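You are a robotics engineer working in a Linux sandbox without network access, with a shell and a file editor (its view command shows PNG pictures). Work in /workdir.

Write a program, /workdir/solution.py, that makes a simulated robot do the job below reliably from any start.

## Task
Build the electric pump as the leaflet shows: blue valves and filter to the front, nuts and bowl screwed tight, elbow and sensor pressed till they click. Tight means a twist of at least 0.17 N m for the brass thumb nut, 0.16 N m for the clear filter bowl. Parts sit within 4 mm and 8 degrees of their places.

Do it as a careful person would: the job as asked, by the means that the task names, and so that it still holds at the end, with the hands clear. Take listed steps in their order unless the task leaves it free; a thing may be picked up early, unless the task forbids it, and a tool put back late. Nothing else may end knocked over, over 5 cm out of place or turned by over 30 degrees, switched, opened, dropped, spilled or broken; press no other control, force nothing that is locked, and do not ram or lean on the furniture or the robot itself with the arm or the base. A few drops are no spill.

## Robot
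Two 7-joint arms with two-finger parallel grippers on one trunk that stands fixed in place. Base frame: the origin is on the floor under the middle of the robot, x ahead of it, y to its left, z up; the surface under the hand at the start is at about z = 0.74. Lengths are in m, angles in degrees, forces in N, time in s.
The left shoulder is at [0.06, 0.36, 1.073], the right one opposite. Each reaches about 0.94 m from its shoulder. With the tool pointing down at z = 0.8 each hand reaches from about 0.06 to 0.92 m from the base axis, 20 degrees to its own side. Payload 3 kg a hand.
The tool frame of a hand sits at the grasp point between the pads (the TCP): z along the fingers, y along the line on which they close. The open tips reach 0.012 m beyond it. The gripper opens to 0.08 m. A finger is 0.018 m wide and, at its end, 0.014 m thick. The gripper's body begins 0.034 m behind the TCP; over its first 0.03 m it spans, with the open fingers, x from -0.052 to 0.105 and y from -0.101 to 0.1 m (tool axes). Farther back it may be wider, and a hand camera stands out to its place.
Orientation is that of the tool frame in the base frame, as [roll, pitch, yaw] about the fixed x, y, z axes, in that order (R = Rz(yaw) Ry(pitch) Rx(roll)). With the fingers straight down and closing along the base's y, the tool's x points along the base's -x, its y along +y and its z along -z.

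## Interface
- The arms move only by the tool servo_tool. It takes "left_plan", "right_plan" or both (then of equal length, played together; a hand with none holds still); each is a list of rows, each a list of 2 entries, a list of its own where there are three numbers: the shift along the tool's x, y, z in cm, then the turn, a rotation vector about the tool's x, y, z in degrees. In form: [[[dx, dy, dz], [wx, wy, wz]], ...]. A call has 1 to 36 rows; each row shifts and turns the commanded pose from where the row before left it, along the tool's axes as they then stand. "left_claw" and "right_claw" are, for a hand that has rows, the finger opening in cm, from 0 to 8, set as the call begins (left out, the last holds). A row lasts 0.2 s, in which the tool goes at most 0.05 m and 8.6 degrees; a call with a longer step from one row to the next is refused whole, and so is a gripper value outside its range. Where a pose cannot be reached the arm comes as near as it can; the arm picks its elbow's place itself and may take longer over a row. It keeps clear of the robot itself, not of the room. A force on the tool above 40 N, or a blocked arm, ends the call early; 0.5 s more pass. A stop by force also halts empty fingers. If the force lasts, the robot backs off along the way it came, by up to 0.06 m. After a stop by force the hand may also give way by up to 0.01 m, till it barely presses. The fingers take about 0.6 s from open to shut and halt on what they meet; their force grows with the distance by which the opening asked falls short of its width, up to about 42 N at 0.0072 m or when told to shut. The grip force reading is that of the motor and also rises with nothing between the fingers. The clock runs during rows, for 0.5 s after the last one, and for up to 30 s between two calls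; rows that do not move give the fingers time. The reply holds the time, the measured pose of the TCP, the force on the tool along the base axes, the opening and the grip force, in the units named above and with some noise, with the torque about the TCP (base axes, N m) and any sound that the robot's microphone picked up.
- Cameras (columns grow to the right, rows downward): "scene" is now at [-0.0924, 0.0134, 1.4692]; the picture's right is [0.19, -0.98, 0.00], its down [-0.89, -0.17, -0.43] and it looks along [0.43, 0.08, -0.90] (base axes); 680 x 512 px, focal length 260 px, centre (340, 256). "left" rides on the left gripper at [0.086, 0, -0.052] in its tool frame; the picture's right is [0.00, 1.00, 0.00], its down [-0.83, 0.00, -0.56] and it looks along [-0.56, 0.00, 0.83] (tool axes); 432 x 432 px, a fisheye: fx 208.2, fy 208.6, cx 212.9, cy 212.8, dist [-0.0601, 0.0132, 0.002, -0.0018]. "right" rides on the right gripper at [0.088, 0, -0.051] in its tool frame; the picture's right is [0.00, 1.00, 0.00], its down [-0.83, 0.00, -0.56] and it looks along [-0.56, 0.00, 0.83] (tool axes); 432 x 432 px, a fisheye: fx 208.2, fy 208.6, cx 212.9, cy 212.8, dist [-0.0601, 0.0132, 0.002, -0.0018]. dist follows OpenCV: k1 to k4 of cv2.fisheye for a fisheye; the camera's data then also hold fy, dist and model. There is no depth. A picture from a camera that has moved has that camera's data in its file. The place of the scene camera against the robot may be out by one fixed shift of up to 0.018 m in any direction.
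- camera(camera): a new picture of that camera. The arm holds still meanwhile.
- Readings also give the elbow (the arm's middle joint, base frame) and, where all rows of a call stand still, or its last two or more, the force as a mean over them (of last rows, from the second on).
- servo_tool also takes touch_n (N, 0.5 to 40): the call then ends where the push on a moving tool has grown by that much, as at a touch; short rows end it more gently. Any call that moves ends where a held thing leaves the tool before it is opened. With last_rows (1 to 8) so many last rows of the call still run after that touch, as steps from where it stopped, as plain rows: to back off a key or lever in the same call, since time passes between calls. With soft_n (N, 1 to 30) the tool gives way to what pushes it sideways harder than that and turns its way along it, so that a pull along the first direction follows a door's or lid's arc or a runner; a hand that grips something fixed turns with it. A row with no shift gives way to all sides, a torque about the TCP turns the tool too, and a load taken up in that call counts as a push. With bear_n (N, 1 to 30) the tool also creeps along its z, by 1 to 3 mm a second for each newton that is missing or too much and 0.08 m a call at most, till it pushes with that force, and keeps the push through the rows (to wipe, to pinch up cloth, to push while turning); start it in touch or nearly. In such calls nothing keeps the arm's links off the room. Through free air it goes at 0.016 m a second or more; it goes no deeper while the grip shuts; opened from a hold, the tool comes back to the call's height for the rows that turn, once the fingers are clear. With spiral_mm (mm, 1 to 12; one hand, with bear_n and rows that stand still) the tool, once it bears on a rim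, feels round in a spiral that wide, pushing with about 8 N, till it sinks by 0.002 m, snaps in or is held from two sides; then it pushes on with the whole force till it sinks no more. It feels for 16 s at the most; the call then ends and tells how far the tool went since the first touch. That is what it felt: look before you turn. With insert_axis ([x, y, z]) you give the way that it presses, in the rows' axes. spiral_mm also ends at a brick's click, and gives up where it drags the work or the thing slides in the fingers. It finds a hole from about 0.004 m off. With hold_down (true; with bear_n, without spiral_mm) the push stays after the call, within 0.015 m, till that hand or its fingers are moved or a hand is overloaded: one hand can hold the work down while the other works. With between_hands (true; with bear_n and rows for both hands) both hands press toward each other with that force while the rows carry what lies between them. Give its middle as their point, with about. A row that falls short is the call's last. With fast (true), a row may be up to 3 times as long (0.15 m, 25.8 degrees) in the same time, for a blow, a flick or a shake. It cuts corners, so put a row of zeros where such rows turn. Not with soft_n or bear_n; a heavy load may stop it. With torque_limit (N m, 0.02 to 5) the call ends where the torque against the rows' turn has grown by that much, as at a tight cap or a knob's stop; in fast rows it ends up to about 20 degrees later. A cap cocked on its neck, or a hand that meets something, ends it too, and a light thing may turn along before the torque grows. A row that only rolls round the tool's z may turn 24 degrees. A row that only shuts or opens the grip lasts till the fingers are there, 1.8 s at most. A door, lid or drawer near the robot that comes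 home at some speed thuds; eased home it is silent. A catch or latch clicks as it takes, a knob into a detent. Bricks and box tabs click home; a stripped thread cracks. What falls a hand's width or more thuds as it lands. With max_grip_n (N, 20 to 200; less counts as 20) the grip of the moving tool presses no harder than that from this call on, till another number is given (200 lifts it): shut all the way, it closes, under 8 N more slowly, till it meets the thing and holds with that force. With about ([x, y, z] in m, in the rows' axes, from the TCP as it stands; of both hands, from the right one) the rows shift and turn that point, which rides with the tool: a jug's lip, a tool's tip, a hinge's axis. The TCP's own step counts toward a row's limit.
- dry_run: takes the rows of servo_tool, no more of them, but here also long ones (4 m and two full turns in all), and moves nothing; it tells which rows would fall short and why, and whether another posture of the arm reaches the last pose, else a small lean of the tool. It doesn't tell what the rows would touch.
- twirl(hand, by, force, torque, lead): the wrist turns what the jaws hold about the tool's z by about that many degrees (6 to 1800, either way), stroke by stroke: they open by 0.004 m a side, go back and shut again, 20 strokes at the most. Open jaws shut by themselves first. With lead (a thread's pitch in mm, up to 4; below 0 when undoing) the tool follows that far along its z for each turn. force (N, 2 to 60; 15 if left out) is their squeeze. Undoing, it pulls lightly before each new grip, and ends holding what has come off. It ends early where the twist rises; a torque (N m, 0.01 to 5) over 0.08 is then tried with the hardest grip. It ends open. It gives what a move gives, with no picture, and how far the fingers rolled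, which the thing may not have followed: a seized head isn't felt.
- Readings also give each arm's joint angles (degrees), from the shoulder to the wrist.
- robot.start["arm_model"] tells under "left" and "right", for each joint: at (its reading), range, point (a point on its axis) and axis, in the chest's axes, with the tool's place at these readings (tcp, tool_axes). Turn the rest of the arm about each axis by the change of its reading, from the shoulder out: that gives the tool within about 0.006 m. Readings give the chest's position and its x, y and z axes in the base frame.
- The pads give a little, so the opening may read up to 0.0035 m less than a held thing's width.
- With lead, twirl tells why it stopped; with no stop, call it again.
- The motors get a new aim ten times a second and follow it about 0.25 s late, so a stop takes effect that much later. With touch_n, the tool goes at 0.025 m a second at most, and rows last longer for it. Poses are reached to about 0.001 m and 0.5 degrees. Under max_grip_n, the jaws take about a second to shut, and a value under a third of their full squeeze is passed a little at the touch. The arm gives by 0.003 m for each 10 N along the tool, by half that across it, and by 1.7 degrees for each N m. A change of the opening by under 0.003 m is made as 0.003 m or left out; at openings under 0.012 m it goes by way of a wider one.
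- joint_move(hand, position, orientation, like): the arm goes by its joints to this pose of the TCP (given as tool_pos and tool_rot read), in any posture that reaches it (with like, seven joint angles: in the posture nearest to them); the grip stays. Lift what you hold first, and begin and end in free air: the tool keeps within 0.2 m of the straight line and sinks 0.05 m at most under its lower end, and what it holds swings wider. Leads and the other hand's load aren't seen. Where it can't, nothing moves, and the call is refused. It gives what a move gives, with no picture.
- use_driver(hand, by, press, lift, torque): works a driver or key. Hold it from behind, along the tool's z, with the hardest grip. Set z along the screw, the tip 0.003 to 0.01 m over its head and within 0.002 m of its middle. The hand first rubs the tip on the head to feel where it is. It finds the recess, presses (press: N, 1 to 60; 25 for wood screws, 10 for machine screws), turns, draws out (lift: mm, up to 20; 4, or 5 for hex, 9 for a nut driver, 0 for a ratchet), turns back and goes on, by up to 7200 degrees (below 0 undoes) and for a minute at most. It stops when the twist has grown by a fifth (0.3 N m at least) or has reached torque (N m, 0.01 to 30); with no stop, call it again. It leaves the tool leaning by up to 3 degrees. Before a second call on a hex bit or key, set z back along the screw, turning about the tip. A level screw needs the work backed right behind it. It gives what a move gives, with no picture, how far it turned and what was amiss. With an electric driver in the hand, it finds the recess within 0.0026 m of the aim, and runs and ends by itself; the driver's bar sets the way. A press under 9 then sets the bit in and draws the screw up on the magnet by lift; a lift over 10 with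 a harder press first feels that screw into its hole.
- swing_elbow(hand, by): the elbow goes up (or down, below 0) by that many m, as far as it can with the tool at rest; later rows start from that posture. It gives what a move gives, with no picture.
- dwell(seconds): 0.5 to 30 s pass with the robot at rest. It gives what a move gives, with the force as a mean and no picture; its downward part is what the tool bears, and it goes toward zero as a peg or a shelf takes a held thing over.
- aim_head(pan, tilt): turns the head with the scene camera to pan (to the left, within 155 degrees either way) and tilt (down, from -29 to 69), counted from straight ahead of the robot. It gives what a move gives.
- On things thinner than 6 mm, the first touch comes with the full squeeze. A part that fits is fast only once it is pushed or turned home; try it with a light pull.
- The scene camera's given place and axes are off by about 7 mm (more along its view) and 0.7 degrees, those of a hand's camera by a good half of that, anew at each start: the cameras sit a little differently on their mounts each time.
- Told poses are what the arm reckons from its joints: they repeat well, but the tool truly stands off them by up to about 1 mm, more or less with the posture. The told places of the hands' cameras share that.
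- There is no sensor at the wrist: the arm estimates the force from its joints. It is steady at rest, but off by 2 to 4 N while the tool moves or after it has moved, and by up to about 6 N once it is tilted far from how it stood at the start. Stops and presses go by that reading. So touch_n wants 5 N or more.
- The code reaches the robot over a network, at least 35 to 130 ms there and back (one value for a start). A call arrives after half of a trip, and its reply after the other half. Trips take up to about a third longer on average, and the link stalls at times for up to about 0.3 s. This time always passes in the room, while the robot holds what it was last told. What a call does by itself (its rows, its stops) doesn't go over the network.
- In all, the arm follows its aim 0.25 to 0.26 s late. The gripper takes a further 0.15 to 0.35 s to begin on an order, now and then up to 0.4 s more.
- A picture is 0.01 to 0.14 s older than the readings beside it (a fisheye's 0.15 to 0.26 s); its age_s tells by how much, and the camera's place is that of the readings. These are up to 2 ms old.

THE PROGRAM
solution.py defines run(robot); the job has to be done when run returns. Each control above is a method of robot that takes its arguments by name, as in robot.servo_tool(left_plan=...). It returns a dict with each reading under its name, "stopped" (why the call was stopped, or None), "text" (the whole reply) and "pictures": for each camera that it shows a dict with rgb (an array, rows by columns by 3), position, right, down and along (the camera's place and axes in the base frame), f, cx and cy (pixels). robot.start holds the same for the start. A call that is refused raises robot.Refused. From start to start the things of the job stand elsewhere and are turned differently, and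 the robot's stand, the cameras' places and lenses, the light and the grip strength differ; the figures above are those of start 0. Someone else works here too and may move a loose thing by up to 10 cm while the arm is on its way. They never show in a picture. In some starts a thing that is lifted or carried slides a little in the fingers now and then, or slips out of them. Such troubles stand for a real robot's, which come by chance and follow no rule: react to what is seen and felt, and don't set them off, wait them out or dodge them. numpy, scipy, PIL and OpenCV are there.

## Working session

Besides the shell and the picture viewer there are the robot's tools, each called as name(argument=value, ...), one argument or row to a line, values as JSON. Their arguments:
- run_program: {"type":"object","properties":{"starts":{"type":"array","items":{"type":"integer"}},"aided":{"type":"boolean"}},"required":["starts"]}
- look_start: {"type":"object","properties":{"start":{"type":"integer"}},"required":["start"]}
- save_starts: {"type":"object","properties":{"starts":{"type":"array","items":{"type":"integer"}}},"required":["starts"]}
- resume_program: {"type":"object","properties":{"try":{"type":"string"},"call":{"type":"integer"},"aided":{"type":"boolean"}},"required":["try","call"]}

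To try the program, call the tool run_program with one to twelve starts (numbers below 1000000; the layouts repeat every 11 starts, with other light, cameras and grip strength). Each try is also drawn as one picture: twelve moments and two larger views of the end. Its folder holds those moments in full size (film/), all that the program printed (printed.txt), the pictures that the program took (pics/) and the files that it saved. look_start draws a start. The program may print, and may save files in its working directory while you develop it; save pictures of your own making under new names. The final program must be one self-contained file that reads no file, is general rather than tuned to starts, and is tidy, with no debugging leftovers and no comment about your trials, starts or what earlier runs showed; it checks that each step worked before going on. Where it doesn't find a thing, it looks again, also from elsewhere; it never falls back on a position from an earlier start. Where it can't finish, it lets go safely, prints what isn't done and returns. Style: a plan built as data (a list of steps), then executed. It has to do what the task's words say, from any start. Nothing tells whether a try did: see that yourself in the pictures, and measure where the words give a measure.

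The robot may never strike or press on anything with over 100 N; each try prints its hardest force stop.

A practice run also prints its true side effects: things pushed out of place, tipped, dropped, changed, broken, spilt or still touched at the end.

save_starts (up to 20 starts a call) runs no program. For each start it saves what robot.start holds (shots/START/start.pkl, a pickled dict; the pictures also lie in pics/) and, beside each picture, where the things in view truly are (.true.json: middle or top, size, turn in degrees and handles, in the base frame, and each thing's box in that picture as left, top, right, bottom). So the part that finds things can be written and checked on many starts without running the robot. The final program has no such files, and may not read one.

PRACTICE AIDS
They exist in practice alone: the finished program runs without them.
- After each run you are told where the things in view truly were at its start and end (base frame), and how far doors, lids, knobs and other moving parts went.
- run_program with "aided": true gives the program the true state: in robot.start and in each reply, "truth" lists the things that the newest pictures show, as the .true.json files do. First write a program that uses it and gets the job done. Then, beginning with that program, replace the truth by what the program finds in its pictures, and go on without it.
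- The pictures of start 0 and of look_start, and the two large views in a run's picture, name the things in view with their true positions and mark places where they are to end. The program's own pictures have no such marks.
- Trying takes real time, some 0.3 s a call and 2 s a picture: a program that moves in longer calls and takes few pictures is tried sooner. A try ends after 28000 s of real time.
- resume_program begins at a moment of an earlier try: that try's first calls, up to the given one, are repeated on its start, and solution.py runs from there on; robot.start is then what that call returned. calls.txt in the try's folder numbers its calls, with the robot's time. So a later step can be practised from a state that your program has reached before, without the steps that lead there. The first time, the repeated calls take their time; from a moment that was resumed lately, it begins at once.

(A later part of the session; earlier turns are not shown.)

```bash
cd /workdir; cat src/e_arm.py src/h_plan.py
```

```text
# ---------------------------------------------------------------- arms

UPPER_ARM, FOREARM, FOREARM_CRANK, WRIST_OFFSET, HAND_LENGTH = 326.6, 392.8, 12.1, 88, 207
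ROW_SHIFT, ROW_TURN, ROWS_PER_CALL = 45, 8, 36
TRAVEL_HEIGHT, ARM_ROOM = 50, 5
STILL = [[0, 0, 0], [0, 0, 0]]


def row_between(a, b):
    step = inverse(a) @ b
    return [(step[:3, 3] / 10).tolist(), rotvec(step).tolist()]


Posture = collections.namedtuple("Posture", "slack wrist outward forearm elbow twist")


class Arm:
    """One arm: its readings, its reach and its moves."""

    def __init__(self, robot, name):
        self.robot, self.name, self.eye = robot, name, Eye()
        model = robot.start["arm_model"][name]
        self.shoulder = (np.array(model["point"][0]) + robot.start["chest position"]) * 1000
        sense = -np.sign(np.dot(model["axis"][6], model["tool_axes"][2]))
        self.twist_range = sorted(sense * np.array(model["range"][6]))
        self.clicks = 0
        self.read(robot.start)

    def read(self, reply):
        self.tool = shift(np.array(reply[self.name + "_tool_pos"]) * 1000)
        self.tool[:3, :3] = Rotation.from_euler("xyz", reply[self.name + "_tool_rot"], degrees=True).as_matrix()
        self.opening = reply[self.name + "_width"] * 1000
        self.elbow = np.array(reply[self.name + "_elbow"]) * 1000
        self.clicks += "snap" in str(reply.get("heard"))
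        return reply

    def look(self):
        return Picture(self.robot.camera(camera=self.name)["pictures"][self.name], self.eye, self.tool, self.opening)

    def posture(self, tools):
        """How the arm stands for tool poses when its elbow is up, and the slack that is left to the joints."""
        x, z = tools[..., :3, 0], tools[..., :3, 2]
        flange = tools[..., :3, 3] - HAND_LENGTH * z
        forearm = unit(flange - self.shoulder)
        for _ in range(6):
            outward = unit(forearm - z * (forearm * z).sum(-1, keepdims=True))
            wrist = flange - WRIST_OFFSET * outward
            span = np.linalg.norm(wrist - self.shoulder, axis=-1, keepdims=True)
            line = (wrist - self.shoulder) / span
            up = unit(Z - line * line[..., 2:])
            slope = np.arccos(np.clip((FOREARM ** 2 + span ** 2 - UPPER_ARM ** 2) / (2 * FOREARM * span), -1, 1))
            forearm = line * np.cos(slope + np.radians(FOREARM_CRANK)) - up * np.sin(slope + np.radians(FOREARM_CRANK))
        elbow = wrist - FOREARM * (line * np.cos(slope) - up * np.sin(slope))
        low, high = self.twist_range
        middle = (low + high) / 2
        twist = np.degrees(np.arctan2((np.cross(outward, x) * z).sum(-1), -(outward * x).sum(-1)))
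        twist = (twist - middle + 180) % 360 - 180 + middle
        bend = angle_between(forearm, z)
        roll = angle_between(np.cross(forearm, z), np.cross(line, -up))
        slack = np.min([UPPER_ARM + FOREARM - 4 - span[..., 0], span[..., 0] - 260, bend - 10, 165 - bend,
                        120 - roll, twist - low - 6, high - 6 - twist], axis=0)
        return Posture(slack, wrist, outward, forearm, elbow, twist)

    def slack(self, tools):
        return self.posture(tools).slack

    def links(self, tool):
        """Points on the wrist and the forearm."""
        posture = self.posture(tool)
        hinge = np.cross(tool[:3, 2], posture.outward)
        return posture.wrist + np.vstack([points @ [axis, hinge, np.cross(axis, hinge)]
                                          for points, axis in ((WRIST, posture.outward), (SLEEVE, posture.forearm))])

    def between(self, a, b, step=ROW_SHIFT, angle=ROW_TURN):
        """The poses on the way from a to b.  A long way turns as the last joint allows."""
        leans = [swing(-Z, p[:3, 2]) for p in (a, b)]
        spins = [heading(-(inverse(lean) @ p)[:3, 0]) for lean, p in zip(leans, (a, b))]
        bearings = [heading(p[:3, 3] - self.shoulder) for p in (a, b)]
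        short = swerve(a, b) < 20 and abs(bearings[1] - bearings[0]) < 20
        wanted = 0 if short else np.diff(self.posture(np.array([a, b])).twist + bearings)[0]
        spin = (spins[1] - spins[0] - wanted + 180) % 360 - 180 + wanted
        first, last = rotvec(leans[0]), rotvec(leans[1])
        n = int(max(distance(a, b) / step, (abs(spin) + np.linalg.norm(last - first)) / angle)) + 1
        return [shift(a[:3, 3] + t * (b[:3, 3] - a[:3, 3])) @ turn(first + t * (last - first))
                @ turn(Z, spins[0] + t * spin) @ DOWN for t in np.arange(1, n + 1) / n]

    def servo(self, rows, opening=None, **options):
        options[self.name + "_plan"] = rows
        if opening is not None:
            options[self.name + "_claw"] = float(np.clip(opening, 0, 80)) / 10
        return self.read(self.robot.servo_tool(**options))

    def follow(self, poses, **options):
        """Moves through the poses; tells why it stopped, or None."""
        while poses:
            poses = self.between(self.tool, poses[0], ROW_SHIFT + 4, ROW_TURN + 0.5) + poses[1:]
            way, poses = [self.tool] + poses[:ROWS_PER_CALL], poses[ROWS_PER_CALL:]
            stopped = self.servo([row_between(a, b) for a, b in zip(way, way[1:])], **options)["stopped"]
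            if stopped:
                return stopped
            if distance(self.tool, way[-1]) > 15 or swerve(self.tool, way[-1]) > 4:
                return "the arm fell short"
        return None

    def move(self, goal, step=ROW_SHIFT, **options):
        return self.follow(self.between(self.tool, goal, step), **options)

    def above(self, pose, height):
        """The pose raised by the height, or by as much of it as is in reach."""
        poses = np.array([raised(pose, lift) for lift in np.linspace(0, height, 8)])
        slack = self.slack(poses)
        return poses[np.minimum.accumulate(slack) >= min(0, slack[0])][-1]

    def route(self, goal, terrain, points):
        """A way up, across and down to the goal that keeps the points (tool frame) clear; None if there is none."""
        def clear(poses, margin):
            return all(apply(p, points)[:, 2].min() > terrain.table + TRAVEL_HEIGHT and terrain.room(points, p) >= margin
                       and terrain.room(self.links(p)) >= max(margin, ARM_ROOM) for p in poses)

        def column(pose):
            poses = np.array([raised(pose, lift) for lift in range(0, 300, 15)])
            return poses[np.minimum.accumulate(self.slack(poses)) > floor]

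        start = self.tool
        floor = min(0, self.slack(start), self.slack(goal)) - 2
        toward = unit(((start + goal)[:3, 3] / 2 - self.shoulder) * (1, 1, 0))
        for margin in (14, 8, 5, 2):
            ends = [[p for p in column(pose) if clear([p], margin)] for pose in (start, goal)]
            if not all(ends):
                continue
            for detour, level in itertools.product((False, True), np.arange(780, 1150, 25)):
                stops = [min(poses, key=lambda p: abs(p[2, 3] - level)) for poses in ends]
                if detour:
                    middle = self.between(*stops, 15)
                    spin = turn(Z, heading(-middle[len(middle) // 2][:3, 0]))
                    stops.insert(1, shift(*(self.shoulder + 540 * toward)[:2], level) @ spin @ DOWN)
                pairs = list(zip(stops, stops[1:]))
                legs = [self.between(start, stops[0], 25), *(self.between(a, b) for a, b in pairs),
                        self.between(stops[-1], goal, 25)]
                if (self.slack(np.vstack(legs)).min() > floor and clear(np.vstack(legs[1:-1]), margin)
                        and all(clear(self.between(a, b, margin + 2, margin / 3), margin) for a, b in pairs)):
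                    return [pose for leg in legs for pose in leg + leg[-1:] * (len(leg) > 1)]
        return None


# ---------------------------------------------------------------- the plan

@dataclass(frozen=True)
class Thread:
    """A screw joint: its length and pitch, and the twist with which it is tightened (N m)."""
    length: float
    pitch: float
    torque: float


@dataclass(frozen=True)
class Step:
    """A part goes to its seat, given in the pump's frame.

    It is guided over the last stretch, the entry, and may be let go by the drop above its
    seat where the hand has no room to follow.  A part with a thread is screwed down from
    its seat; one with a click is pressed till it snaps in.  A part that cannot be brought
    to its seat as it lies may be stood up in a spare seat first.
    """
    name: str
    kind: Kind
    seat: tuple
    entry: float
    drop: float = 0
    thread: Thread = None
    click: bool = False
    spares: tuple = ()


NUT_THREAD, BOWL_THREAD = Thread(6.8, 1, 0.25), Thread(6.6, 3.3, 0.24)
FRONT_HOLES = (-16, -12, 36.4), (16, -12, 36.4)
PLAN = [
    Step("hub on the shaft", HUB, (0, 0, 0), entry=14, drop=10),
    Step("bearing on the hub", BEARING, (0, 0, 2.8), entry=14, drop=10),
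    Step("housing on the studs", HOUSING, (0, 0, 0), entry=80, drop=16),
    Step("diaphragm on the housing", DIAPHRAGM, (0, 0, 19.8), entry=60, drop=4),
    Step("left piston", PISTON, (-16, 0, 19.8), entry=5),
    Step("right piston", PISTON, (16, 0, 19.8), entry=5),
    Step("valve plate, blue rings to the front", PLATE, (0, 0, 24.8), entry=55),
    Step("left red valve", RED_VALVE, (-16, 12, 36.4), entry=6.4, spares=FRONT_HOLES),
    Step("right red valve", RED_VALVE, (16, 12, 36.4), entry=6.4, spares=FRONT_HOLES),
    Step("left blue valve", BLUE_VALVE, FRONT_HOLES[0], entry=6.4),
    Step("right blue valve", BLUE_VALVE, FRONT_HOLES[1], entry=6.4),
    Step("pump head, filter socket to the front", HEAD, (0, 0, 42.8), entry=37),
    Step("left thumb nut", NUT, (-42, 0, 69.5), entry=10, thread=NUT_THREAD),
    Step("right thumb nut", NUT, (42, 0, 69.5), entry=10, thread=NUT_THREAD),
    Step("filter in its socket", FILTER, (0, -48, 61), entry=13.5),
    Step("bowl over the filter", BOWL, (0, -48, 73.7), entry=24, thread=BOWL_THREAD),
    Step("elbow in the rear port", ELBOW, (0, 41, 56.8), entry=14, click=True),
    Step("sensor in the middle port", SENSOR, (0, 0, 61.8), entry=8, click=True),
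]

# The cost of a transfer above which a part is rather set down on the way, and the cost of doing so.
AWKWARD, DETOUR = 11, 4


def seat_stations(arms, step, pump, terrain):
    same = likenesses(step.kind, pump @ shift(step.seat))
    drops = np.linspace(0, step.drop, 5 if step.drop else 1)
    poses, extra = np.vstack([raised(same, drop) for drop in drops]), np.repeat(0.25 * drops, len(same))
    return [Station(arm, grips_of(step.kind), poses, terrain, LEAVING_GAP, max(HOVER, step.entry + 20), extra,
                    step.thread.length if step.thread else 0) for arm in arms]


def way_stations(bench, terrain, kind, arms):
    """Batches of poses in which a part may be set down, upright ones first."""
    for rests, count in ((kind.rests[:1], 3), ([rest for rest in kind.rests if abs(rest[0]) > 80], 2)):
        poses = [pose for rest in rests for pose in resting_poses(kind, *rest)[::2 if kind.turns else 1]]
        for place in bench.spots(terrain, kind, arms, count if poses else 0):
            yield [shift(place) @ pose for pose in poses]


def stations_at(arms, kind, pose, terrain):
    return [Station(arm, grips_of(kind), likenesses(kind, pose), terrain) for arm in arms]


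def taking_cost(arms, kind, pose, terrain):
    stations = stations_at(arms, kind, pose, terrain)
    transfer = link(stations, stations)
    return transfer.cost / 2 if transfer else np.inf


def choose_transfer(bench, arms, part, step, limit=AWKWARD):
    """The best transfer of the part to its seat or, if none costs less than the limit, to a place on the way."""
    kind, terrain = part.kind, bench.terrain(part)
    sources = stations_at(arms, kind, part.pose, terrain)
    spares = [replace(step, seat=seat) for seat in step.spares
              if all(distance(p.pose, bench.pump @ shift(seat)) > 5 for p in bench.loose + bench.built)]
    goals = [(goal, seat_stations(arms, goal, bench.pump, terrain)) for goal in [step] + spares]

    def onward(stations, bound=np.inf):
        return next(filter(None, (link(stations, seats, bound, goal) for goal, seats in goals)), None)

    best = onward(sources) if limit else None
    if best and best.cost < limit or not link(sources, sources):
        return best
    for poses in way_stations(bench, terrain, kind, arms):
        for pose in poses:
            bound = best.cost - DETOUR if best else np.inf
            stations = stations_at(arms, kind, pose, terrain)
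            first = link(sources, stations, bound - 1)
            if first:
                second = onward(stations, bound - first.cost)
                first.cost += DETOUR + (second.cost if second else 40 + angle_between(pose[:3, 2], Z) / 3)
                best = first if best is None or first.cost < best.cost else best
        if best and best.cost < 40:
            break
    return best


def slid(part, way, terrain):
    """The pose in which a part comes to rest when it is drawn along the way; None if it meets a step or stays on one."""
    corners = apply(part.pose, part.kind.shape.corners)
    skin = apply(part.pose, part.kind.shape.skin[:, :3])
    under = np.array([terrain.height(skin + t * way).max() for t in np.linspace(0, 1, 15)])
    ground = terrain.height(np.vstack([skin, corners]) + way, 3)
    if np.diff(under).max() > 1 or np.ptp(ground) > 1 or ground.max() < corners[:, 2].min() - 10:
        return None
    upward = part.pose[:3, 2] * np.sign(part.pose[2, 2])
    pose = shift(part.centre + way) @ (swing(upward, Z) if upward[2] > 0.75 else np.eye(4)) @ shift(-part.centre) @ part.pose
    return raised(pose, ground.max() - apply(pose, part.kind.shape.corners)[:, 2].min())


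def choose_slide(bench, arms, part):
    """The best way to draw a part that cannot be taken to where it can, or None."""
    terrain, ways = bench.terrain(part), []
    for length in (20, 35, 50, 70, 95, 125):
        for way in (apply(turn(Z, bearing), length * X) for bearing in range(0, 360, 24)):
            pose = slid(part, way, terrain)
            if pose is not None:
                ways.append((taking_cost(arms, part.kind, pose, terrain) + length / 50, way))
        if sum(cost < 7 for cost, _ in ways) > 1:
            break
    for cost, way in sorted(ways, key=lambda w: w[0])[:6]:
        slides = [find_slide(arm, part, way, terrain) for arm in arms if cost < np.inf]
        if any(slides):
            return min(filter(None, slides), key=lambda slide: slide.cost)
    return None


def choose_mat_slide(bench, arms, way):
    """How to draw the mat along the way with the shut fingers, as near to its middle as there is room; None if it cannot go."""
    after = bench.with_mat(shift(way) @ bench.mat)
    if any(after.on_mat(p) != bench.on_mat(p) for p in bench.loose if p in after.loose):
        return None
    terrains = bench.terrain(), after.terrain()
    for spot, yaw, arm in itertools.product(sorted(square(90, 15), key=np.linalg.norm), (0, 45, -45, 90, -90), arms[::-1]):
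        tool = shift(apply(bench.mat, spot + Z * (MAT_HEIGHT + FINGER_TIP))) @ turn(Z, yaw) @ DOWN
        if all(arm.slack(pose) > 15 and terrain.room(np.vstack([apply(raised(pose, 9), hand(0)), arm.links(pose)])) >= 8
               for pose, terrain in zip((tool, shift(way) @ tool), terrains)):
            return Slide(0, arm, tool, way)
    return None


def choose_pull(bench, arms, part):
    """How to draw the mat so much nearer that the part on it can be taken, or None."""
    for length in range(20, 90, 10):
        way = -length * bench.mat[:3, 1]
        after = bench.with_mat(shift(way) @ bench.mat)
        moved = after.loose[bench.loose.index(part)]
        if taking_cost(arms, part.kind, moved.pose, after.terrain(moved)) < 4:
            return choose_mat_slide(bench, arms, way)
    return None


def choose(bench, arms, step):
    """What to do next for the step: a part and its transfer or slide.  It may be a part that is in the way, or none for the mat."""
    parts = [part for part in bench.loose if part.kind is step.kind]
    options = [(part, choose_transfer(bench, arms, part, step)) for part in parts]
    part, transfer = min(options, key=lambda option: option[1].cost if option[1] else np.inf)
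    if transfer:
        return part, transfer
    for part in parts:
        near = sorted((p for p in bench.loose if p is not part), key=lambda p: np.linalg.norm(p.centre - part.centre))[:4]
        for group in [[p] for p in near] + [near[:n] for n in (2, 3)]:
            if taking_cost(arms, part.kind, part.pose, bench.terrain(part, *group)) < AWKWARD:
                for other in group:
                    transfer = choose_transfer(bench, arms, other, next(s for s in PLAN if s.kind is other.kind), 0)
                    if transfer:
                        return other, transfer
        pull = bench.on_mat(part) and choose_pull(bench, arms, part)
        if pull:
            return None, pull
        slide = choose_slide(bench, arms, part)
        if slide:
            return part, slide
    return parts[0], None
```

```bash
cd /workdir; sed -n 1,260p src/i_job.py
```

```text
# ---------------------------------------------------------------- doing the job

# Places of the tool from which to look: x and y in the pump's frame, height over the table, yaw, opening.
HIGH_VIEWS = {"left": [(-60, -40, 310, 15, 80), (60, -20, 310, 30, 40)],
              "right": [(380, -80, 310, 0, 80), (280, -60, 310, 20, 40)]}
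BENCH_VIEWS = {"left": [(-380, -80, 225, 0, 25), (-230, -80, 225, 0, 80), (-80, -70, 225, -15, 50), (30, 40, 235, -20, 25)],
               "right": [(380, -90, 225, 10, 50), (230, -90, 225, 0, 25), (100, -70, 225, 15, 80),
                         (140, 60, 225, 35, 50), (290, 50, 225, 10, 25)]}
STAND_VIEWS = [(0, 0, 225, -100, 80), (0, 0, 225, 80, 80)]
# Where to begin the search: for the stand from the mat, for each arm's leaflet from the stand.
STAND_NEAR, LEAFLET_NEAR = (-240, -20, STAND_HEIGHT), {"left": (-279, 56, -STAND_HEIGHT), "right": (640, 50, -STAND_HEIGHT)}
PARKED = {"left": shift(300, 480, 1150) @ DOWN, "right": shift(300, -480, 1150) @ DOWN}
TOUCH, SEATED, ATTEMPTS = 6, 2.5, 24


class Hopeless(Exception):
    """There is nothing left to try."""


@dataclass
class Load:
    """A part in a hand: its pose in the tool's frame, the opening with which it was taken and where it is to go."""
    arm: Arm
    kind: Kind
    held: np.ndarray
    opening: float
    transfer: Transfer

    @property
    def points(self):
        return np.vstack([hand(self.opening), apply(self.held, self.kind.shape.skin[:, :3])])


class Job:
    """Carries out the steps, looking and feeling as it goes."""

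    def __init__(self, robot):
        self.robot = robot
        self.arms = [Arm(robot, name) for name in PARKED]
        self.bench = self.load = None

    # ------------------------------------------------------------ getting about

    def park(self, arm):
        if distance(arm.tool, PARKED[arm.name]) > 20:
            self.steer(arm, PARKED[arm.name])

    def travel(self, arm, goal, **options):
        self.park(next(other for other in self.arms if other is not arm))
        self.steer(arm, goal, **options)

    def steer(self, arm, goal, opening=None):
        sag = arm.posture(arm.tool).elbow[2] - arm.elbow[2]
        if sag > 60 and arm.slack(arm.tool) > 15:
            with contextlib.suppress(self.robot.Refused):
                arm.read(self.robot.swing_elbow(hand=arm.name, by=sag / 1000))
        loaded = self.load and self.load.arm is arm
        points = self.load.points if loaded else hand(arm.opening, opening or arm.opening)
        way = arm.route(goal, self.bench.terrain(), points)
        if way is None:
            raise Trouble("there is no free way for the hand")
        stopped = arm.follow(way, opening=opening)
        if loaded:
            self.check_load(stopped)
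        if stopped or distance(arm.tool, goal) > 12:
            raise Trouble(f"the hand did not arrive: {stopped}")

    def sink(self, arm, height, step=2):
        """Lowers the tool gently to the height; tells whether it touched something."""
        stopped = arm.move(raised(arm.tool, height - arm.tool[2, 3]), step, touch_n=TOUCH)
        self.check_load(stopped)
        return bool(stopped)

    def rise(self, arm, height, **options):
        """Lifts the tool, slowly at first."""
        goal = arm.above(arm.tool, height)
        ease = raised(arm.tool, min(20, goal[2, 3] - arm.tool[2, 3]))
        return arm.follow(arm.between(arm.tool, ease, 5) + arm.between(ease, goal, 15), **options)

    # ------------------------------------------------------------ looking

    def tour(self, arm, views):
        """Pictures from the places, or from as near to them as the arm comes."""
        pictures = []
        for x, y, height, yaw, opening in views:
            goal = shift(apply(self.bench.pump, (x, y, height - STAND_HEIGHT))) @ turn(Z, yaw) @ DOWN
            inward = unit((arm.shoulder + 520 * X - goal[:3, 3]) * (1, 1, 0))
            goals = np.array([shift(inward * pull) @ goal for pull in range(0, 240, 15)])
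            goals = goals[arm.slack(goals) > 8]
            if len(goals):
                with contextlib.suppress(Trouble):
                    self.travel(arm, goals[0], opening=opening)
                    pictures.append(arm.look())
        return pictures

    def look_aside(self, arm, tool, opening=None):
        """A picture, in a list, from a little to one side of the tool's pose."""
        across = unit(np.cross(tool[:3, 1], Z))
        for ahead, aside in itertools.product((45, 0, -45), (50, -50)):
            goal = shift(ahead * across + aside * tool[:3, 1] + 15 * Z) @ tool
            if arm.slack(goal) > 3 and self.bench.terrain().room(hand(opening or arm.opening), goal) >= 8:
                with contextlib.suppress(Trouble):
                    self.travel(arm, goal, opening=opening)
                    return [arm.look()]
        return []

    def find_bench(self):
        """Finds the mat with the head's camera."""
        mat = find_mat(Picture(self.robot.start["pictures"]["scene"], Eye()))
        for pan, tilt in itertools.product((0, -25, 25), (60, 45)):
            if mat is None:
                for arm in self.arms:
                    arm.move(PARKED[arm.name])
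                self.robot.aim_head(pan=pan, tilt=tilt)
                mat = find_mat(Picture(self.robot.camera(camera="scene")["pictures"]["scene"], Eye()))
        if mat is None:
            raise Hopeless("the mat with the parts is not to be seen")
        self.bench = Bench(mat @ shift(STAND_NEAR), mat, [step.kind for step in PLAN])

    def find_stand(self, arm):
        """Finds the motor stand, looking along the bench for it if need be."""
        bench = self.bench
        for aside in (0, -120, 120, -240):
            bench.pump = bench.mat @ shift(STAND_NEAR) @ shift(aside, 0, 0)
            pictures = self.first_look(arm)
            score, bench.pump = locate(pictures, STAND, bench.pump, 110, range(-12, 13, 4))
            if score > FAIR:
                return pictures
        raise Hopeless("the motor stand is not to be seen")

    def first_look(self, arm):
        pictures = self.tour(arm, HIGH_VIEWS[arm.name])
        if not pictures:
            raise Hopeless(f"the {arm.name} hand cannot get over the bench")
        find_pads(pictures)
        learn_cast(pictures, self.bench.mat)
        return pictures

    def survey(self):
        """Looks over the bench, learns how the hands' cameras sit and finds the parts."""
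        self.find_bench()
        bench, (left, right), pictures = self.bench, self.arms, {}
        for arm in self.arms:
            views = self.find_stand(arm) if arm is left else self.first_look(arm)
            screens = [(STAND, bench.pump)]
            bench.leaflets.append(locate(views, LEAFLET, bench.pump @ shift(LEAFLET_NEAR[arm.name]), 90, range(-18, 19, 3), screens)[1])
            pictures[arm] = views + self.tour(arm, BENCH_VIEWS[arm.name] + STAND_VIEWS * (arm is left))
        bench.mat = locate(pictures[right][:2], MAT, bench.mat, 45, range(-6, 7, 2), screens)[1]
        bench.pump, bench.mat = calibrate(pictures[left] + pictures[right], bench.pump, bench.mat)
        bench.mat_home = bench.mat
        for views in pictures.values():
            learn_cast(views, bench.mat)
        bench.update(pictures[left] + pictures[right])

    def look_round(self, arm, place):
        """Looks for missing parts round a place."""
        x, y, _ = apply(inverse(self.bench.pump), place)
        views = [(x + dx, np.clip(y + dy, -200, 70), 215, yaw, 60) for dx, dy, yaw in ((-60, -60, -15), (60, -60, 15), (0, 50, 0))]
        self.bench.update(self.tour(arm, views), place, 260)

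    def search(self, kind):
        """Looks over the whole bench for a missing part, from other places each time."""
        for dx, dy, spin in ((0, 0, 0), (-60, -40, 30), (60, 30, -30)):
            for arm in sorted(self.arms, key=lambda arm: -distance(arm.tool, PARKED[arm.name])):
                views = [(x + dx, y + dy, height - 15, yaw + spin, opening) for x, y, height, yaw, opening in BENCH_VIEWS[arm.name]]
                pictures = self.tour(arm, views)
                self.bench.update(pictures, np.mean([p.camera[:3, 3] for p in pictures] or [arm.shoulder], axis=0), 450)
                if any(part.kind is kind for part in self.bench.loose):
                    return True
            self.bench.refuted.clear()
        return False

    # ------------------------------------------------------------ taking and setting down

    def fetch(self, step):
        """Takes a part for the step, or does what has to be done before one can be taken."""
        bench = self.bench
        if not any(part.kind is step.kind for part in bench.loose) and not self.search(step.kind):
            raise Hopeless(f"no {step.kind.name} is to be found")
        part, move = choose(bench, self.arms, step)
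        if move is None:
            bench.loose.remove(part)
            raise Trouble(f"there is no way to take the {part.kind.name}")
        if part is None:
            self.slide_mat(move)
        elif isinstance(move, Slide):
            self.slide(part, move)
        else:
            self.grasp(part, move)
            self.check_load(self.rise(move.arm, 25))

    def approach(self, arm, part, tool, opening):
        """Brings the hand over the tool's pose and looks closely at the part and its neighbours."""
        bench, hover, place = self.bench, arm.above(tool, HOVER), part.centre
        pictures = self.look_aside(arm, hover, opening)
        self.travel(arm, hover, opening=opening)
        pictures.append(arm.look())
        bench.review(pictures, part, closely=True)
        bench.update(pictures, place, 170, done=part)
        if part not in bench.loose:
            if not any(other.kind is part.kind for other in bench.loose):
                self.look_round(arm, place)
            raise Trouble(f"the {part.kind.name} is no longer there")

    def descend(self, arm, part, planned, tool, openings, beyond=0):
        """Lowers the empty hand to the tool's pose, unless that differs too much from the planned one."""
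        if (distance(tool, planned) > 10 or swerve(tool, planned) > 8 or arm.slack(tool) < -2
                or self.bench.terrain(part).hits(hand(*openings), tool)):
            raise Trouble(f"the {part.kind.name} lies otherwise than it seemed")
        arm.move(raised(tool, arm.tool[2, 3] - tool[2, 3]), 5)
        for height, pace in ((18, 4), (-beyond, 2), (0, 2)):
            if arm.tool[2, 3] > tool[2, 3] + height + 1.5:
                arm.move(raised(tool, height), pace, touch_n=TOUCH + 1)
        if arm.tool[2, 3] > tool[2, 3] + SEATED:
            self.rise(arm, HOVER)
            raise Trouble(f"the fingers met something on their way to the {part.kind.name}")

    def drag(self, arm, way, force):
        row = row_between(arm.tool, shift(way / (ROWS_PER_CALL - 6)) @ arm.tool)
        arm.servo([STILL] * 6 + [row] * (ROWS_PER_CALL - 6), bear_n=force, insert_axis=(-arm.tool[2, :3]).tolist())
        self.rise(arm, HOVER)

    def slide(self, part, slide):
        arm, place = slide.arm, part.centre
        self.approach(arm, part, slide.tool, WIDEST)
        self.descend(arm, part, slide.tool, shift(part.centre - place) @ slide.tool, [WIDEST], beyond=4)
        self.drag(arm, slide.way, 5)
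        pose = slid(part, slide.way, self.bench.terrain(part))
        part.pose = shift(slide.way) @ part.pose if pose is None else pose
        if self.bench.on_mat(part):
            self.follow_mat(arm, slide.way)

    def slide_mat(self, slide):
        arm, height = slide.arm, slide.tool[2, 3]
        self.travel(arm, arm.above(slide.tool, HOVER), opening=0)
        self.sink(arm, height + 12, 4) or self.sink(arm, height - 5, 1.5)
        if arm.tool[2, 3] > height + 4:
            self.look_round(arm, slide.tool[:3, 3])
            raise Trouble("the fingers met something on their way to the mat")
        self.drag(arm, slide.way, 12)
        self.follow_mat(arm, slide.way)

    def follow_mat(self, arm, way):
        """Sees where the mat is after it may have been drawn along the way."""
        bench = self.bench
        x, y, _ = apply(inverse(bench.pump), bench.mat[:3, 3])
        pictures = self.tour(arm, [(x, y - 90, 290, 0, 80), (x, y - 40, 290, 30, 80)])
        if pictures:
            reach, screens = np.linalg.norm(way) / 2 + 15, [(STAND, bench.pump)]
            self.bench = bench.with_mat(locate(pictures, MAT, shift(way / 2) @ bench.mat, reach, range(-12, 13, 3), screens)[1])

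    def put_back_mat(self):
        for _ in range(4):
            way = (self.bench.mat_home - self.bench.mat)[:3, 3]
            slide = np.linalg.norm(way) > 15 and choose_mat_slide(self.bench, self.arms, way)
            if slide:
                with contextlib.suppress(Trouble, self.robot.Refused):
                    self.slide_mat(slide)
```

```bash
cd /workdir; sed -n 260,500p src/i_job.py; cat dev/hook.py
```

```text
                    self.slide_mat(slide)

    def grasp(self, part, transfer):
        arm, planned, terrain = transfer.arm, transfer.start @ transfer.grip, self.bench.terrain(part)
        room = min(2, terrain.room(fingers(transfer.width + TAKING_GAP), planned))
        gap = next((g for g in (18, 14, 10) if terrain.room(fingers(transfer.width + g), planned) >= room), TAKING_GAP)
        opening = min(transfer.width + gap, WIDEST)
        self.approach(arm, part, planned, opening)
        start = nearest_likeness(part.kind, part.pose, transfer.start)
        tool = start @ transfer.grip
        thin = apply(start, part.kind.shape.corners)[:, 2].max() < terrain.height(apply(tool, fingers(opening))).min() + 6.5
        self.descend(arm, part, planned, tool, [transfer.width, opening], beyond=3 * thin)
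        arm.servo([STILL], opening=0)
        if not -4 < arm.opening - transfer.width < 2:
            arm.servo([STILL], opening=opening)
            self.rise(arm, HOVER)
            part.misses += 1
            if part.misses > 1:
                self.bench.forget(part)
            raise Trouble(f"the fingers missed the {part.kind.name}")
        held = inverse(arm.tool) @ start
        held[1, 3] = inverse(transfer.grip)[1, 3]
        self.bench.loose.remove(part)
        self.load = Load(arm, part.kind, held, arm.opening, transfer)

    def check_load(self, stopped=None):
        """Makes sure that the part is still in the fingers; if not, looks for it."""
        load = self.load
        if load and ("left the tool" in (stopped or "") or load.arm.opening < load.opening - 5):
            self.load, place = None, load.arm.tool[:3, 3]
            self.bench.refuted.clear()
            self.rise(load.arm, HOVER)
            self.look_round(load.arm, place)
            raise Trouble(f"the {load.kind.name} slipped out of the fingers")

    def bring(self, height):
        """Carries the part to so high over its goal, sees how it is held and returns the tool's pose at the goal."""
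        load, arm, end = self.load, self.load.arm, self.load.transfer.end
        self.travel(arm, arm.above(end @ inverse(load.held), height))
        load.held = see_held(arm.look(), load.kind, load.held)
        tool = end @ inverse(load.held)
        if arm.slack(tool) < -2 or self.bench.terrain().hits(hand(load.opening + LEAVING_GAP), raised(tool, 3)):
            load.transfer = None
            raise Trouble(f"the {load.kind.name} has turned in the fingers")
        self.check_load(arm.move(raised(tool, max(arm.tool[2, 3] - tool[2, 3], height - 8)), 5))
        return tool

    def release(self):
        """Opens the fingers, lifts the hand and returns the part as it was left."""
        load, self.load = self.load, None
        part = Part(load.kind, load.arm.tool @ load.held)
        load.arm.servo([STILL] * 2, opening=max(load.arm.opening, load.opening + LEAVING_GAP + 1.5))
        self.rise(load.arm, HOVER)
        return part

    def find_rest(self):
        """Chooses where to set the part down with the grip that the hand has on it."""
        load, terrain = self.load, self.bench.terrain()
        grips = Grips(inverse(load.held)[None], np.array([load.opening + 1]), np.zeros(1))
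        for poses in way_stations(self.bench, terrain, load.kind, [load.arm]):
            cost, end = Station(load.arm, grips, np.vstack([likenesses(load.kind, p) for p in poses]), terrain).best(0)
            if end is not None:
                return Transfer(cost, load.arm, grips.poses[0], grips.widths[0], None, end)
        pose = load.arm.tool @ load.held
        low = raised(pose, -apply(load.arm.tool, load.points)[:, 2].min())
        place = next(self.bench.spots(terrain, load.kind, [load.arm], 1))
        return Transfer(0, load.arm, grips.poses[0], grips.widths[0], None, shift(place - (*pose[:2, 3], 0)) @ low)

    def set_down(self):
        load = self.load
        load.transfer = load.transfer or self.find_rest()
        tool = self.bring(HOVER)
        self.sink(load.arm, tool[2, 3] + 12, 4) or self.sink(load.arm, tool[2, 3] - 8, 1.5)
        self.bench.loose.append(self.release())

    # ------------------------------------------------------------ fitting

    def feel(self, arm, radius):
        """Bears down lightly and feels round for the hole."""
        reply = arm.servo([STILL] * 2, bear_n=10, spiral_mm=radius, insert_axis=(-arm.tool[2, :3]).tolist())
        self.check_load(reply["stopped"])

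    def insert(self, step):
        """Lowers the part into its seat and returns how high above the seat it stays."""
        load, arm, centre = self.load, self.load.arm, step.kind.shape.centre
        drop = round(apply(load.transfer.end, centre)[2] - apply(self.bench.pump @ shift(step.seat), centre)[2], 1)
        for radius in (4, 6, 8):
            tool = self.bring(step.entry - drop + 18)
            home = tool[2, 3] - drop
            self.check_load(arm.move(raised(tool, step.entry - drop + 3), 3, touch_n=TOUCH))
            touched = arm.move(raised(tool, 0 if drop else -8), 2, touch_n=TOUCH)
            self.check_load(touched)
            for _ in range(3):
                height = arm.tool[2, 3] - home
                if not touched or height < drop + SEATED and not step.thread:
                    break
                self.feel(arm, radius)
                if arm.tool[2, 3] - home > height - 1 or arm.tool[2, 3] - home < drop + SEATED:
                    break
                touched = self.sink(arm, home + (drop or -8))
            if arm.tool[2, 3] - home < step.entry - SEATED:
                return arm.tool[2, 3] - home
            self.check_load(self.rise(arm, 12))
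        load.transfer = None
        raise Trouble(f"the {step.kind.name} does not find its way in")

    def screw(self, step):
        """Turns the part down till it is tight; takes it off again if the thread does not run."""
        arm, thread, rolled = self.load.arm, step.thread, 0
        turns = 360 * thread.length / thread.pitch
        while rolled < 1.7 * turns:
            reply = arm.read(self.robot.twirl(hand=arm.name, by=min(1800, 1.7 * turns), force=30, torque=thread.torque, lead=thread.pitch))
            rolled += max(reply["fingers rolled"], 100)
            if "twist" in (reply["stopped"] or ""):
                if rolled > 0.6 * turns:
                    return
                break
        arm.read(self.robot.twirl(hand=arm.name, by=-min(1800, rolled + 180), force=30, lead=-thread.pitch))
        arm.servo([STILL], opening=0)
        self.check_load(self.rise(arm, 25, touch_n=15))
        raise Trouble(f"the thread of the {step.kind.name} does not run")

    def press(self, step, clicks):
        """Presses the part till it clicks, or till a light pull shows that it is fast."""
        arm = self.load.arm
        for force in (20, 30):
            arm.servo([STILL] * 8, bear_n=force, insert_axis=(-arm.tool[2, :3]).tolist())
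            if arm.clicks > clicks:
                return
        if arm.move(raised(arm.tool, 10), 1, touch_n=12):
            arm.servo([STILL] * 8, bear_n=20, insert_axis=(-arm.tool[2, :3]).tolist())
            return
        self.load.transfer = None
        raise Trouble(f"the {step.kind.name} does not click")

    def inspect(self, arm, step):
        """How the part sits after the hand has let go of it: in its seat, unless it is clearly seen elsewhere."""
        bench, kind, seat = self.bench, step.kind, self.bench.pump @ shift(step.seat)
        views = [arm.look()] + self.look_aside(arm, arm.tool)
        screens = bench.screens(seat[:3, 3])
        offsets = np.vstack([square(1, 1) + Z * height for height in np.arange(3, step.entry + 3, 1.5)])
        spins = range(-30, 31, 6) if step.click else [0]
        seated = max((scan(views, kind.shape, seat @ turn(Z, spin), square(1, 1), screens) for spin in spins), key=lambda r: r[0])
        seated, high = (settle(views, kind, pose, screens) for pose in (seated[1], scan(views, kind.shape, seat, offsets, screens)[1]))
        return high if high.score > seated.score + 0.05 else seated

    def align(self, step, transfer):
        """Turns a part that has clicked in till it points the right way."""
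        arm, seat = transfer.arm, self.bench.pump @ shift(step.seat)
        for _ in range(3):
            part = self.inspect(arm, step)
            start = nearest_likeness(step.kind, part.pose, transfer.end)
            error = heading((inverse(transfer.end) @ start)[:3, 0])
            if abs(error) < 3.5 or part.score < POOR:
                return
            self.travel(arm, arm.above(start @ transfer.grip, HOVER), opening=transfer.width + TAKING_GAP)
            tool = transfer.end @ turn(Z, error) @ transfer.grip
            self.descend(arm, part, tool, tool, [transfer.width + TAKING_GAP])
            arm.servo([STILL], opening=0)
            arm.follow([seat @ turn(Z, -error * t) @ inverse(seat) @ arm.tool for t in np.linspace(0.1, 1, 10)], torque_limit=0.8)
            arm.servo([STILL] * 2, opening=transfer.width + TAKING_GAP)
            self.rise(arm, HOVER)

    def fit(self, step):
        """Fits the part that the hand holds, makes sure that it sits and returns it."""
        bench, arm, clicks, transfer = self.bench, self.load.arm, self.load.arm.clicks, self.load.transfer
        seated = Part(step.kind, bench.pump @ shift(step.seat))
        self.insert(step)
        if step.thread:
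            self.screw(step)
            self.release()
            return replace(seated, pose=raised(seated.pose, -step.thread.length))
        if step.click:
            self.press(step, clicks)
            self.release()
            with contextlib.suppress(Trouble):
                self.align(step, transfer)
            return seated
        self.release()
        seen = self.inspect(arm, step)
        if seen.score < POOR:
            self.look_round(arm, seated.centre)
            if bench.missing()[step.kind] == 0:
                raise Trouble(f"the {step.kind.name} did not stay in its seat")
        elif np.linalg.norm(seen.centre - seated.centre) > 3.5:
            bench.loose.append(seen)
            raise Trouble(f"the {step.kind.name} does not sit right")
        return seated

    def carry_out(self, step):
        for _ in range(ATTEMPTS):
            try:
                if self.load is None:
                    self.fetch(step)
                elif self.load.transfer is None or self.load.transfer.step is None:
                    self.set_down()
                elif self.load.transfer.step is step:
                    return self.bench.built.append(self.fit(step))
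                else:
                    self.bench.loose.append(self.fit(self.load.transfer.step))
            except (Trouble, self.robot.Refused) as trouble:
                print(f"{step.name}: {trouble}")
        raise Hopeless("too many setbacks")

    def withdraw(self):
        """Sets down what is still held and takes the hands away."""
        for _ in range(3):
            with contextlib.suppress(Trouble, self.robot.Refused):
                if self.load:
                    self.load.transfer = None
                    self.set_down()
        if self.load:
            self.sink(self.load.arm, self.bench.pump[2, 3] - STAND_HEIGHT)
            self.release()
        if self.bench:
            self.put_back_mat()
            for arm in self.arms:
                with contextlib.suppress(Trouble, self.robot.Refused):
                    self.park(arm)


def run(robot):
    job, steps = Job(robot), collections.deque(PLAN)
    try:
        job.survey()
        while steps:
            job.carry_out(steps[0])
            steps.popleft()
    except (Hopeless, Trouble, robot.Refused) as reason:
        print(f"Stopped: {reason}.  Not done: {'; '.join(step.name for step in steps)}.")
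    else:
        print("The pump is built.")
    job.withdraw()
# ---- development hook: logging against the truth
import pickle, time, traceback, os
np.set_printoptions(precision=1, suppress=True, linewidth=200)
KINDS = {'hub': HUB, 'bearing': BEARING, 'housing': HOUSING, 'diaphragm': DIAPHRAGM, 'piston': PISTON, 'plate': PLATE, 'blue': BLUE_VALVE, 'red': RED_VALVE,
         'head': HEAD, 'nut': NUT, 'gauze': FILTER, 'bowl': BOWL, 'elbow': ELBOW, 'sensor': SENSOR}
NAMES = {k.name: k for k in KINDS.values()}
def kind_of(t): return next((k for n, k in KINDS.items() if n in t['name'].split()), None)
class G: n = 0; t = 0; truth = []; seen = []; job = None; meta = {}
def log(*a):
    with open('log.txt', 'a') as f: print(f'{G.n} {G.t:.0f}s', *a, file=f)
class Spy:
    def __init__(s, r): s.r = r; s.start = r.start; s.Refused = r.Refused
    def __getattr__(s, name):
        def call(**a):
            try: rep = getattr(s.r, name)(**a)
            except s.Refused as e: log('REFUSED', name, e); raise
            G.n += 1; G.t = rep.get('t', G.t)
            if name == 'camera':
                G.truth = [t for t in rep.get('truth', []) if kind_of(t)]
                G.seen = [u for u in G.seen if not any(t['name'] == u['name'] and np.linalg.norm(np.subtract(t['centre'], u['centre'])) < .01 for t in G.truth)] + G.truth
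            else:
                h = a.get('hand') or ('left' if 'left_plan' in a else 'right'); st = rep.get('stopped'); extra = [k + ' ' + str(v)[:70] for k, v in rep.items() if 'reach' in k]
                if st or rep.get('heard') or extra or name != 'servo_tool' or 'bear_n' in a:
                    log('   ', name[:5], {k: v for k, v in a.items() if k in ('bear_n', 'spiral_mm', 'by')} or '', 'z %.1f' % (rep[h + '_tool_pos'][2] * 1000), 'w %.1f' % (rep[h + '_width'] * 1000), np.array(rep[h + '_wrist_force']),
                        (st or '').split('hand): ')[-1].replace('the force on the tool changed by as much as was asked', 'TOUCH').split('; the commanded')[0][:80], rep.get('heard') or '', rep.get('fingers rolled', ''), *extra)
            return rep
        return call
def err(part, pool=None):
    ts = [t for t in (G.truth if pool is None else pool) if kind_of(t) is part.kind]
    if not ts: return '(no truth)'
    t = min(ts, key=lambda t: np.linalg.norm(np.array(t['centre']) * 1000 - part.centre)); tilt = angle_between(part.pose[:3, 2], Z)
    yaw = ' yaw %.0f' % ((heading(part.pose[:3, 0]) - t['yaw'] + 180 / part.kind.turns) % (360 / part.kind.turns) - 180 / part.kind.turns) if part.kind.turns else ''
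    return f"e{part.centre - np.array(t['centre']) * 1000} tilt {tilt:.0f}/{t['tilt']}{yaw}"
def wrap(owner, name):
    def deco(f):
        old = getattr(owner, name) if owner else globals()[name]
        new = lambda *a, **k: f(old, *a, **k)
        setattr(owner, name, new) if owner else globals().__setitem__(name, new)
    return deco
def pack(job):
    b = job.bench
    return dict(pump=b.pump, mat=b.mat, leaf=b.leaflets, loose=[(p.kind.name, p.pose, p.score) for p in b.loose], built=[(p.kind.name, p.pose, p.score) for p in b.built],
                eyes={a.name: (a.eye.fix, a.eye.cast) for a in job.arms})
def keep(tag, **more): pickle.dump(dict(pack(G.job), **more), open(f's{G.n:04d}_{tag}.pk', 'wb'))
def inp(p): return apply(inverse(G.job.bench.pump), p)[:2].round()
@wrap(Arm, 'look')
def _(old, arm):
    p = old(arm); p.n = G.n; G.meta[G.n] = dict(hand=arm.name, tool=arm.tool, opening=arm.opening, truth=G.truth); pickle.dump(G.meta, open('meta.pk', 'wb')); return p
@wrap(Job, 'survey')
def _(old, job):
    old(job); log('survey pump', job.bench.pump[:3, 3], '%.1f' % heading(job.bench.pump[:3, 0]), 'missing', [k.name for k in job.bench.missing()], 'cpu %.0f' % time.process_time())
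    for p in job.bench.loose:
        if p.score < .55: log('   ', p.kind.name, '%.2f' % p.score, err(p, G.seen))
@wrap(Job, 'carry_out')
def _(old, job, step):
    keep('step'); log('==', step.name, 'cpu %.0f' % time.process_time()); old(job, step)
@wrap(None, 'choose')
def _(old, bench, arms, step):
    keep('choose'); part, m = old(bench, arms, step); lean = lambda t: round(angle_between(t[:3, 2], -Z))
    if part is None: log('pull mat', m.arm.name, m.way)
    elif isinstance(m, Slide): log('slide', part.kind.name, inp(part.centre), m.arm.name, 'c%.0f' % m.cost, m.way @ bench.pump[:3, :2], lean(m.tool))
    elif m: log('take', part.kind.name, inp(part.centre), m.arm.name, 'c%.0f' % m.cost, lean(m.start @ m.grip), lean(m.end @ m.grip), m.step.seat if m.step else f'to {inp(m.end[:3, 3])}')
    return part, m
@wrap(Bench, 'review')
def _(old, bench, pictures, part, closely=False):
    if closely: keep('review', pics=[p.n for p in pictures], part=bench.loose.index(part))
    c = part.centre; old(bench, pictures, part, closely)
    if closely or part not in bench.loose: log('  saw' if part in bench.loose else '  LOST', part.kind.name, '%.2f' % part.score, 'moved %.0f' % np.linalg.norm(part.centre - c), err(part))
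@wrap(Bench, 'detect')
def _(old, bench, *a):
    before = list(bench.loose); old(bench, *a)
    if before and len(before) + len(bench.built) > 4:
        for p in bench.loose:
            if p not in before: log('  FOUND', p.kind.name, inp(p.centre), '%.2f' % p.score, err(p, G.seen))
@wrap(None, 'see_held')
def _(old, picture, kind, held):
    keep('held', pics=[picture.n], kind=kind.name, held=held); new = old(picture, kind, held)
    log('  held w%.1f' % picture.opening, 'before', err(Part(kind, picture.tool @ held)), 'after', err(Part(kind, picture.tool @ new))); return new
@wrap(Job, 'insert')
def _(old, job, step):
    h = old(job, step); log('  in %.1f' % h); return h
@wrap(Job, 'inspect')
def _(old, job, arm, step):
    p = old(job, arm, step); keep('inspect', step=PLAN.index(step)); log('  inspect %.2f' % p.score, p.centre - apply(job.bench.pump @ shift(step.seat), p.kind.shape.centre), '%.0f' % heading(p.pose[:3, 0]), err(p)); return p
@wrap(Job, 'follow_mat')
def _(old, job, arm, way):
    old(job, arm, way); d = inverse(job.bench.mat_home) @ job.bench.mat; log('  mat', d[:2, 3], '%.1f' % heading(d[:3, 0]))
@wrap(Job, 'search')
def _(old, job, kind): log('SEARCH', kind.name); return old(job, kind)
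_init = Job.__init__
def init(job, robot): _init(job, robot); G.job = job
Job.__init__ = init
_print = print
def print(*a, **k):
    _print(*a, **k)
    if 'file' not in k: log('!!', *a)
_run = run
def run(robot):
    import resource
    try: _run(Spy(robot))
    except Exception: log(traceback.format_exc()); raise
TWIST = {}
@wrap(None, 'see_held')
def _(old, picture, kind, held):
    new = old(picture, kind, held)
    if kind in (ELBOW, SENSOR) and kind not in TWIST and abs(G.job.bench.pump[1, 3] - 160) < 5 and G.job.load.transfer.step:
        TWIST[kind] = 1; log('  INJECT'); return new @ turn(Z, 12)
    return new
```

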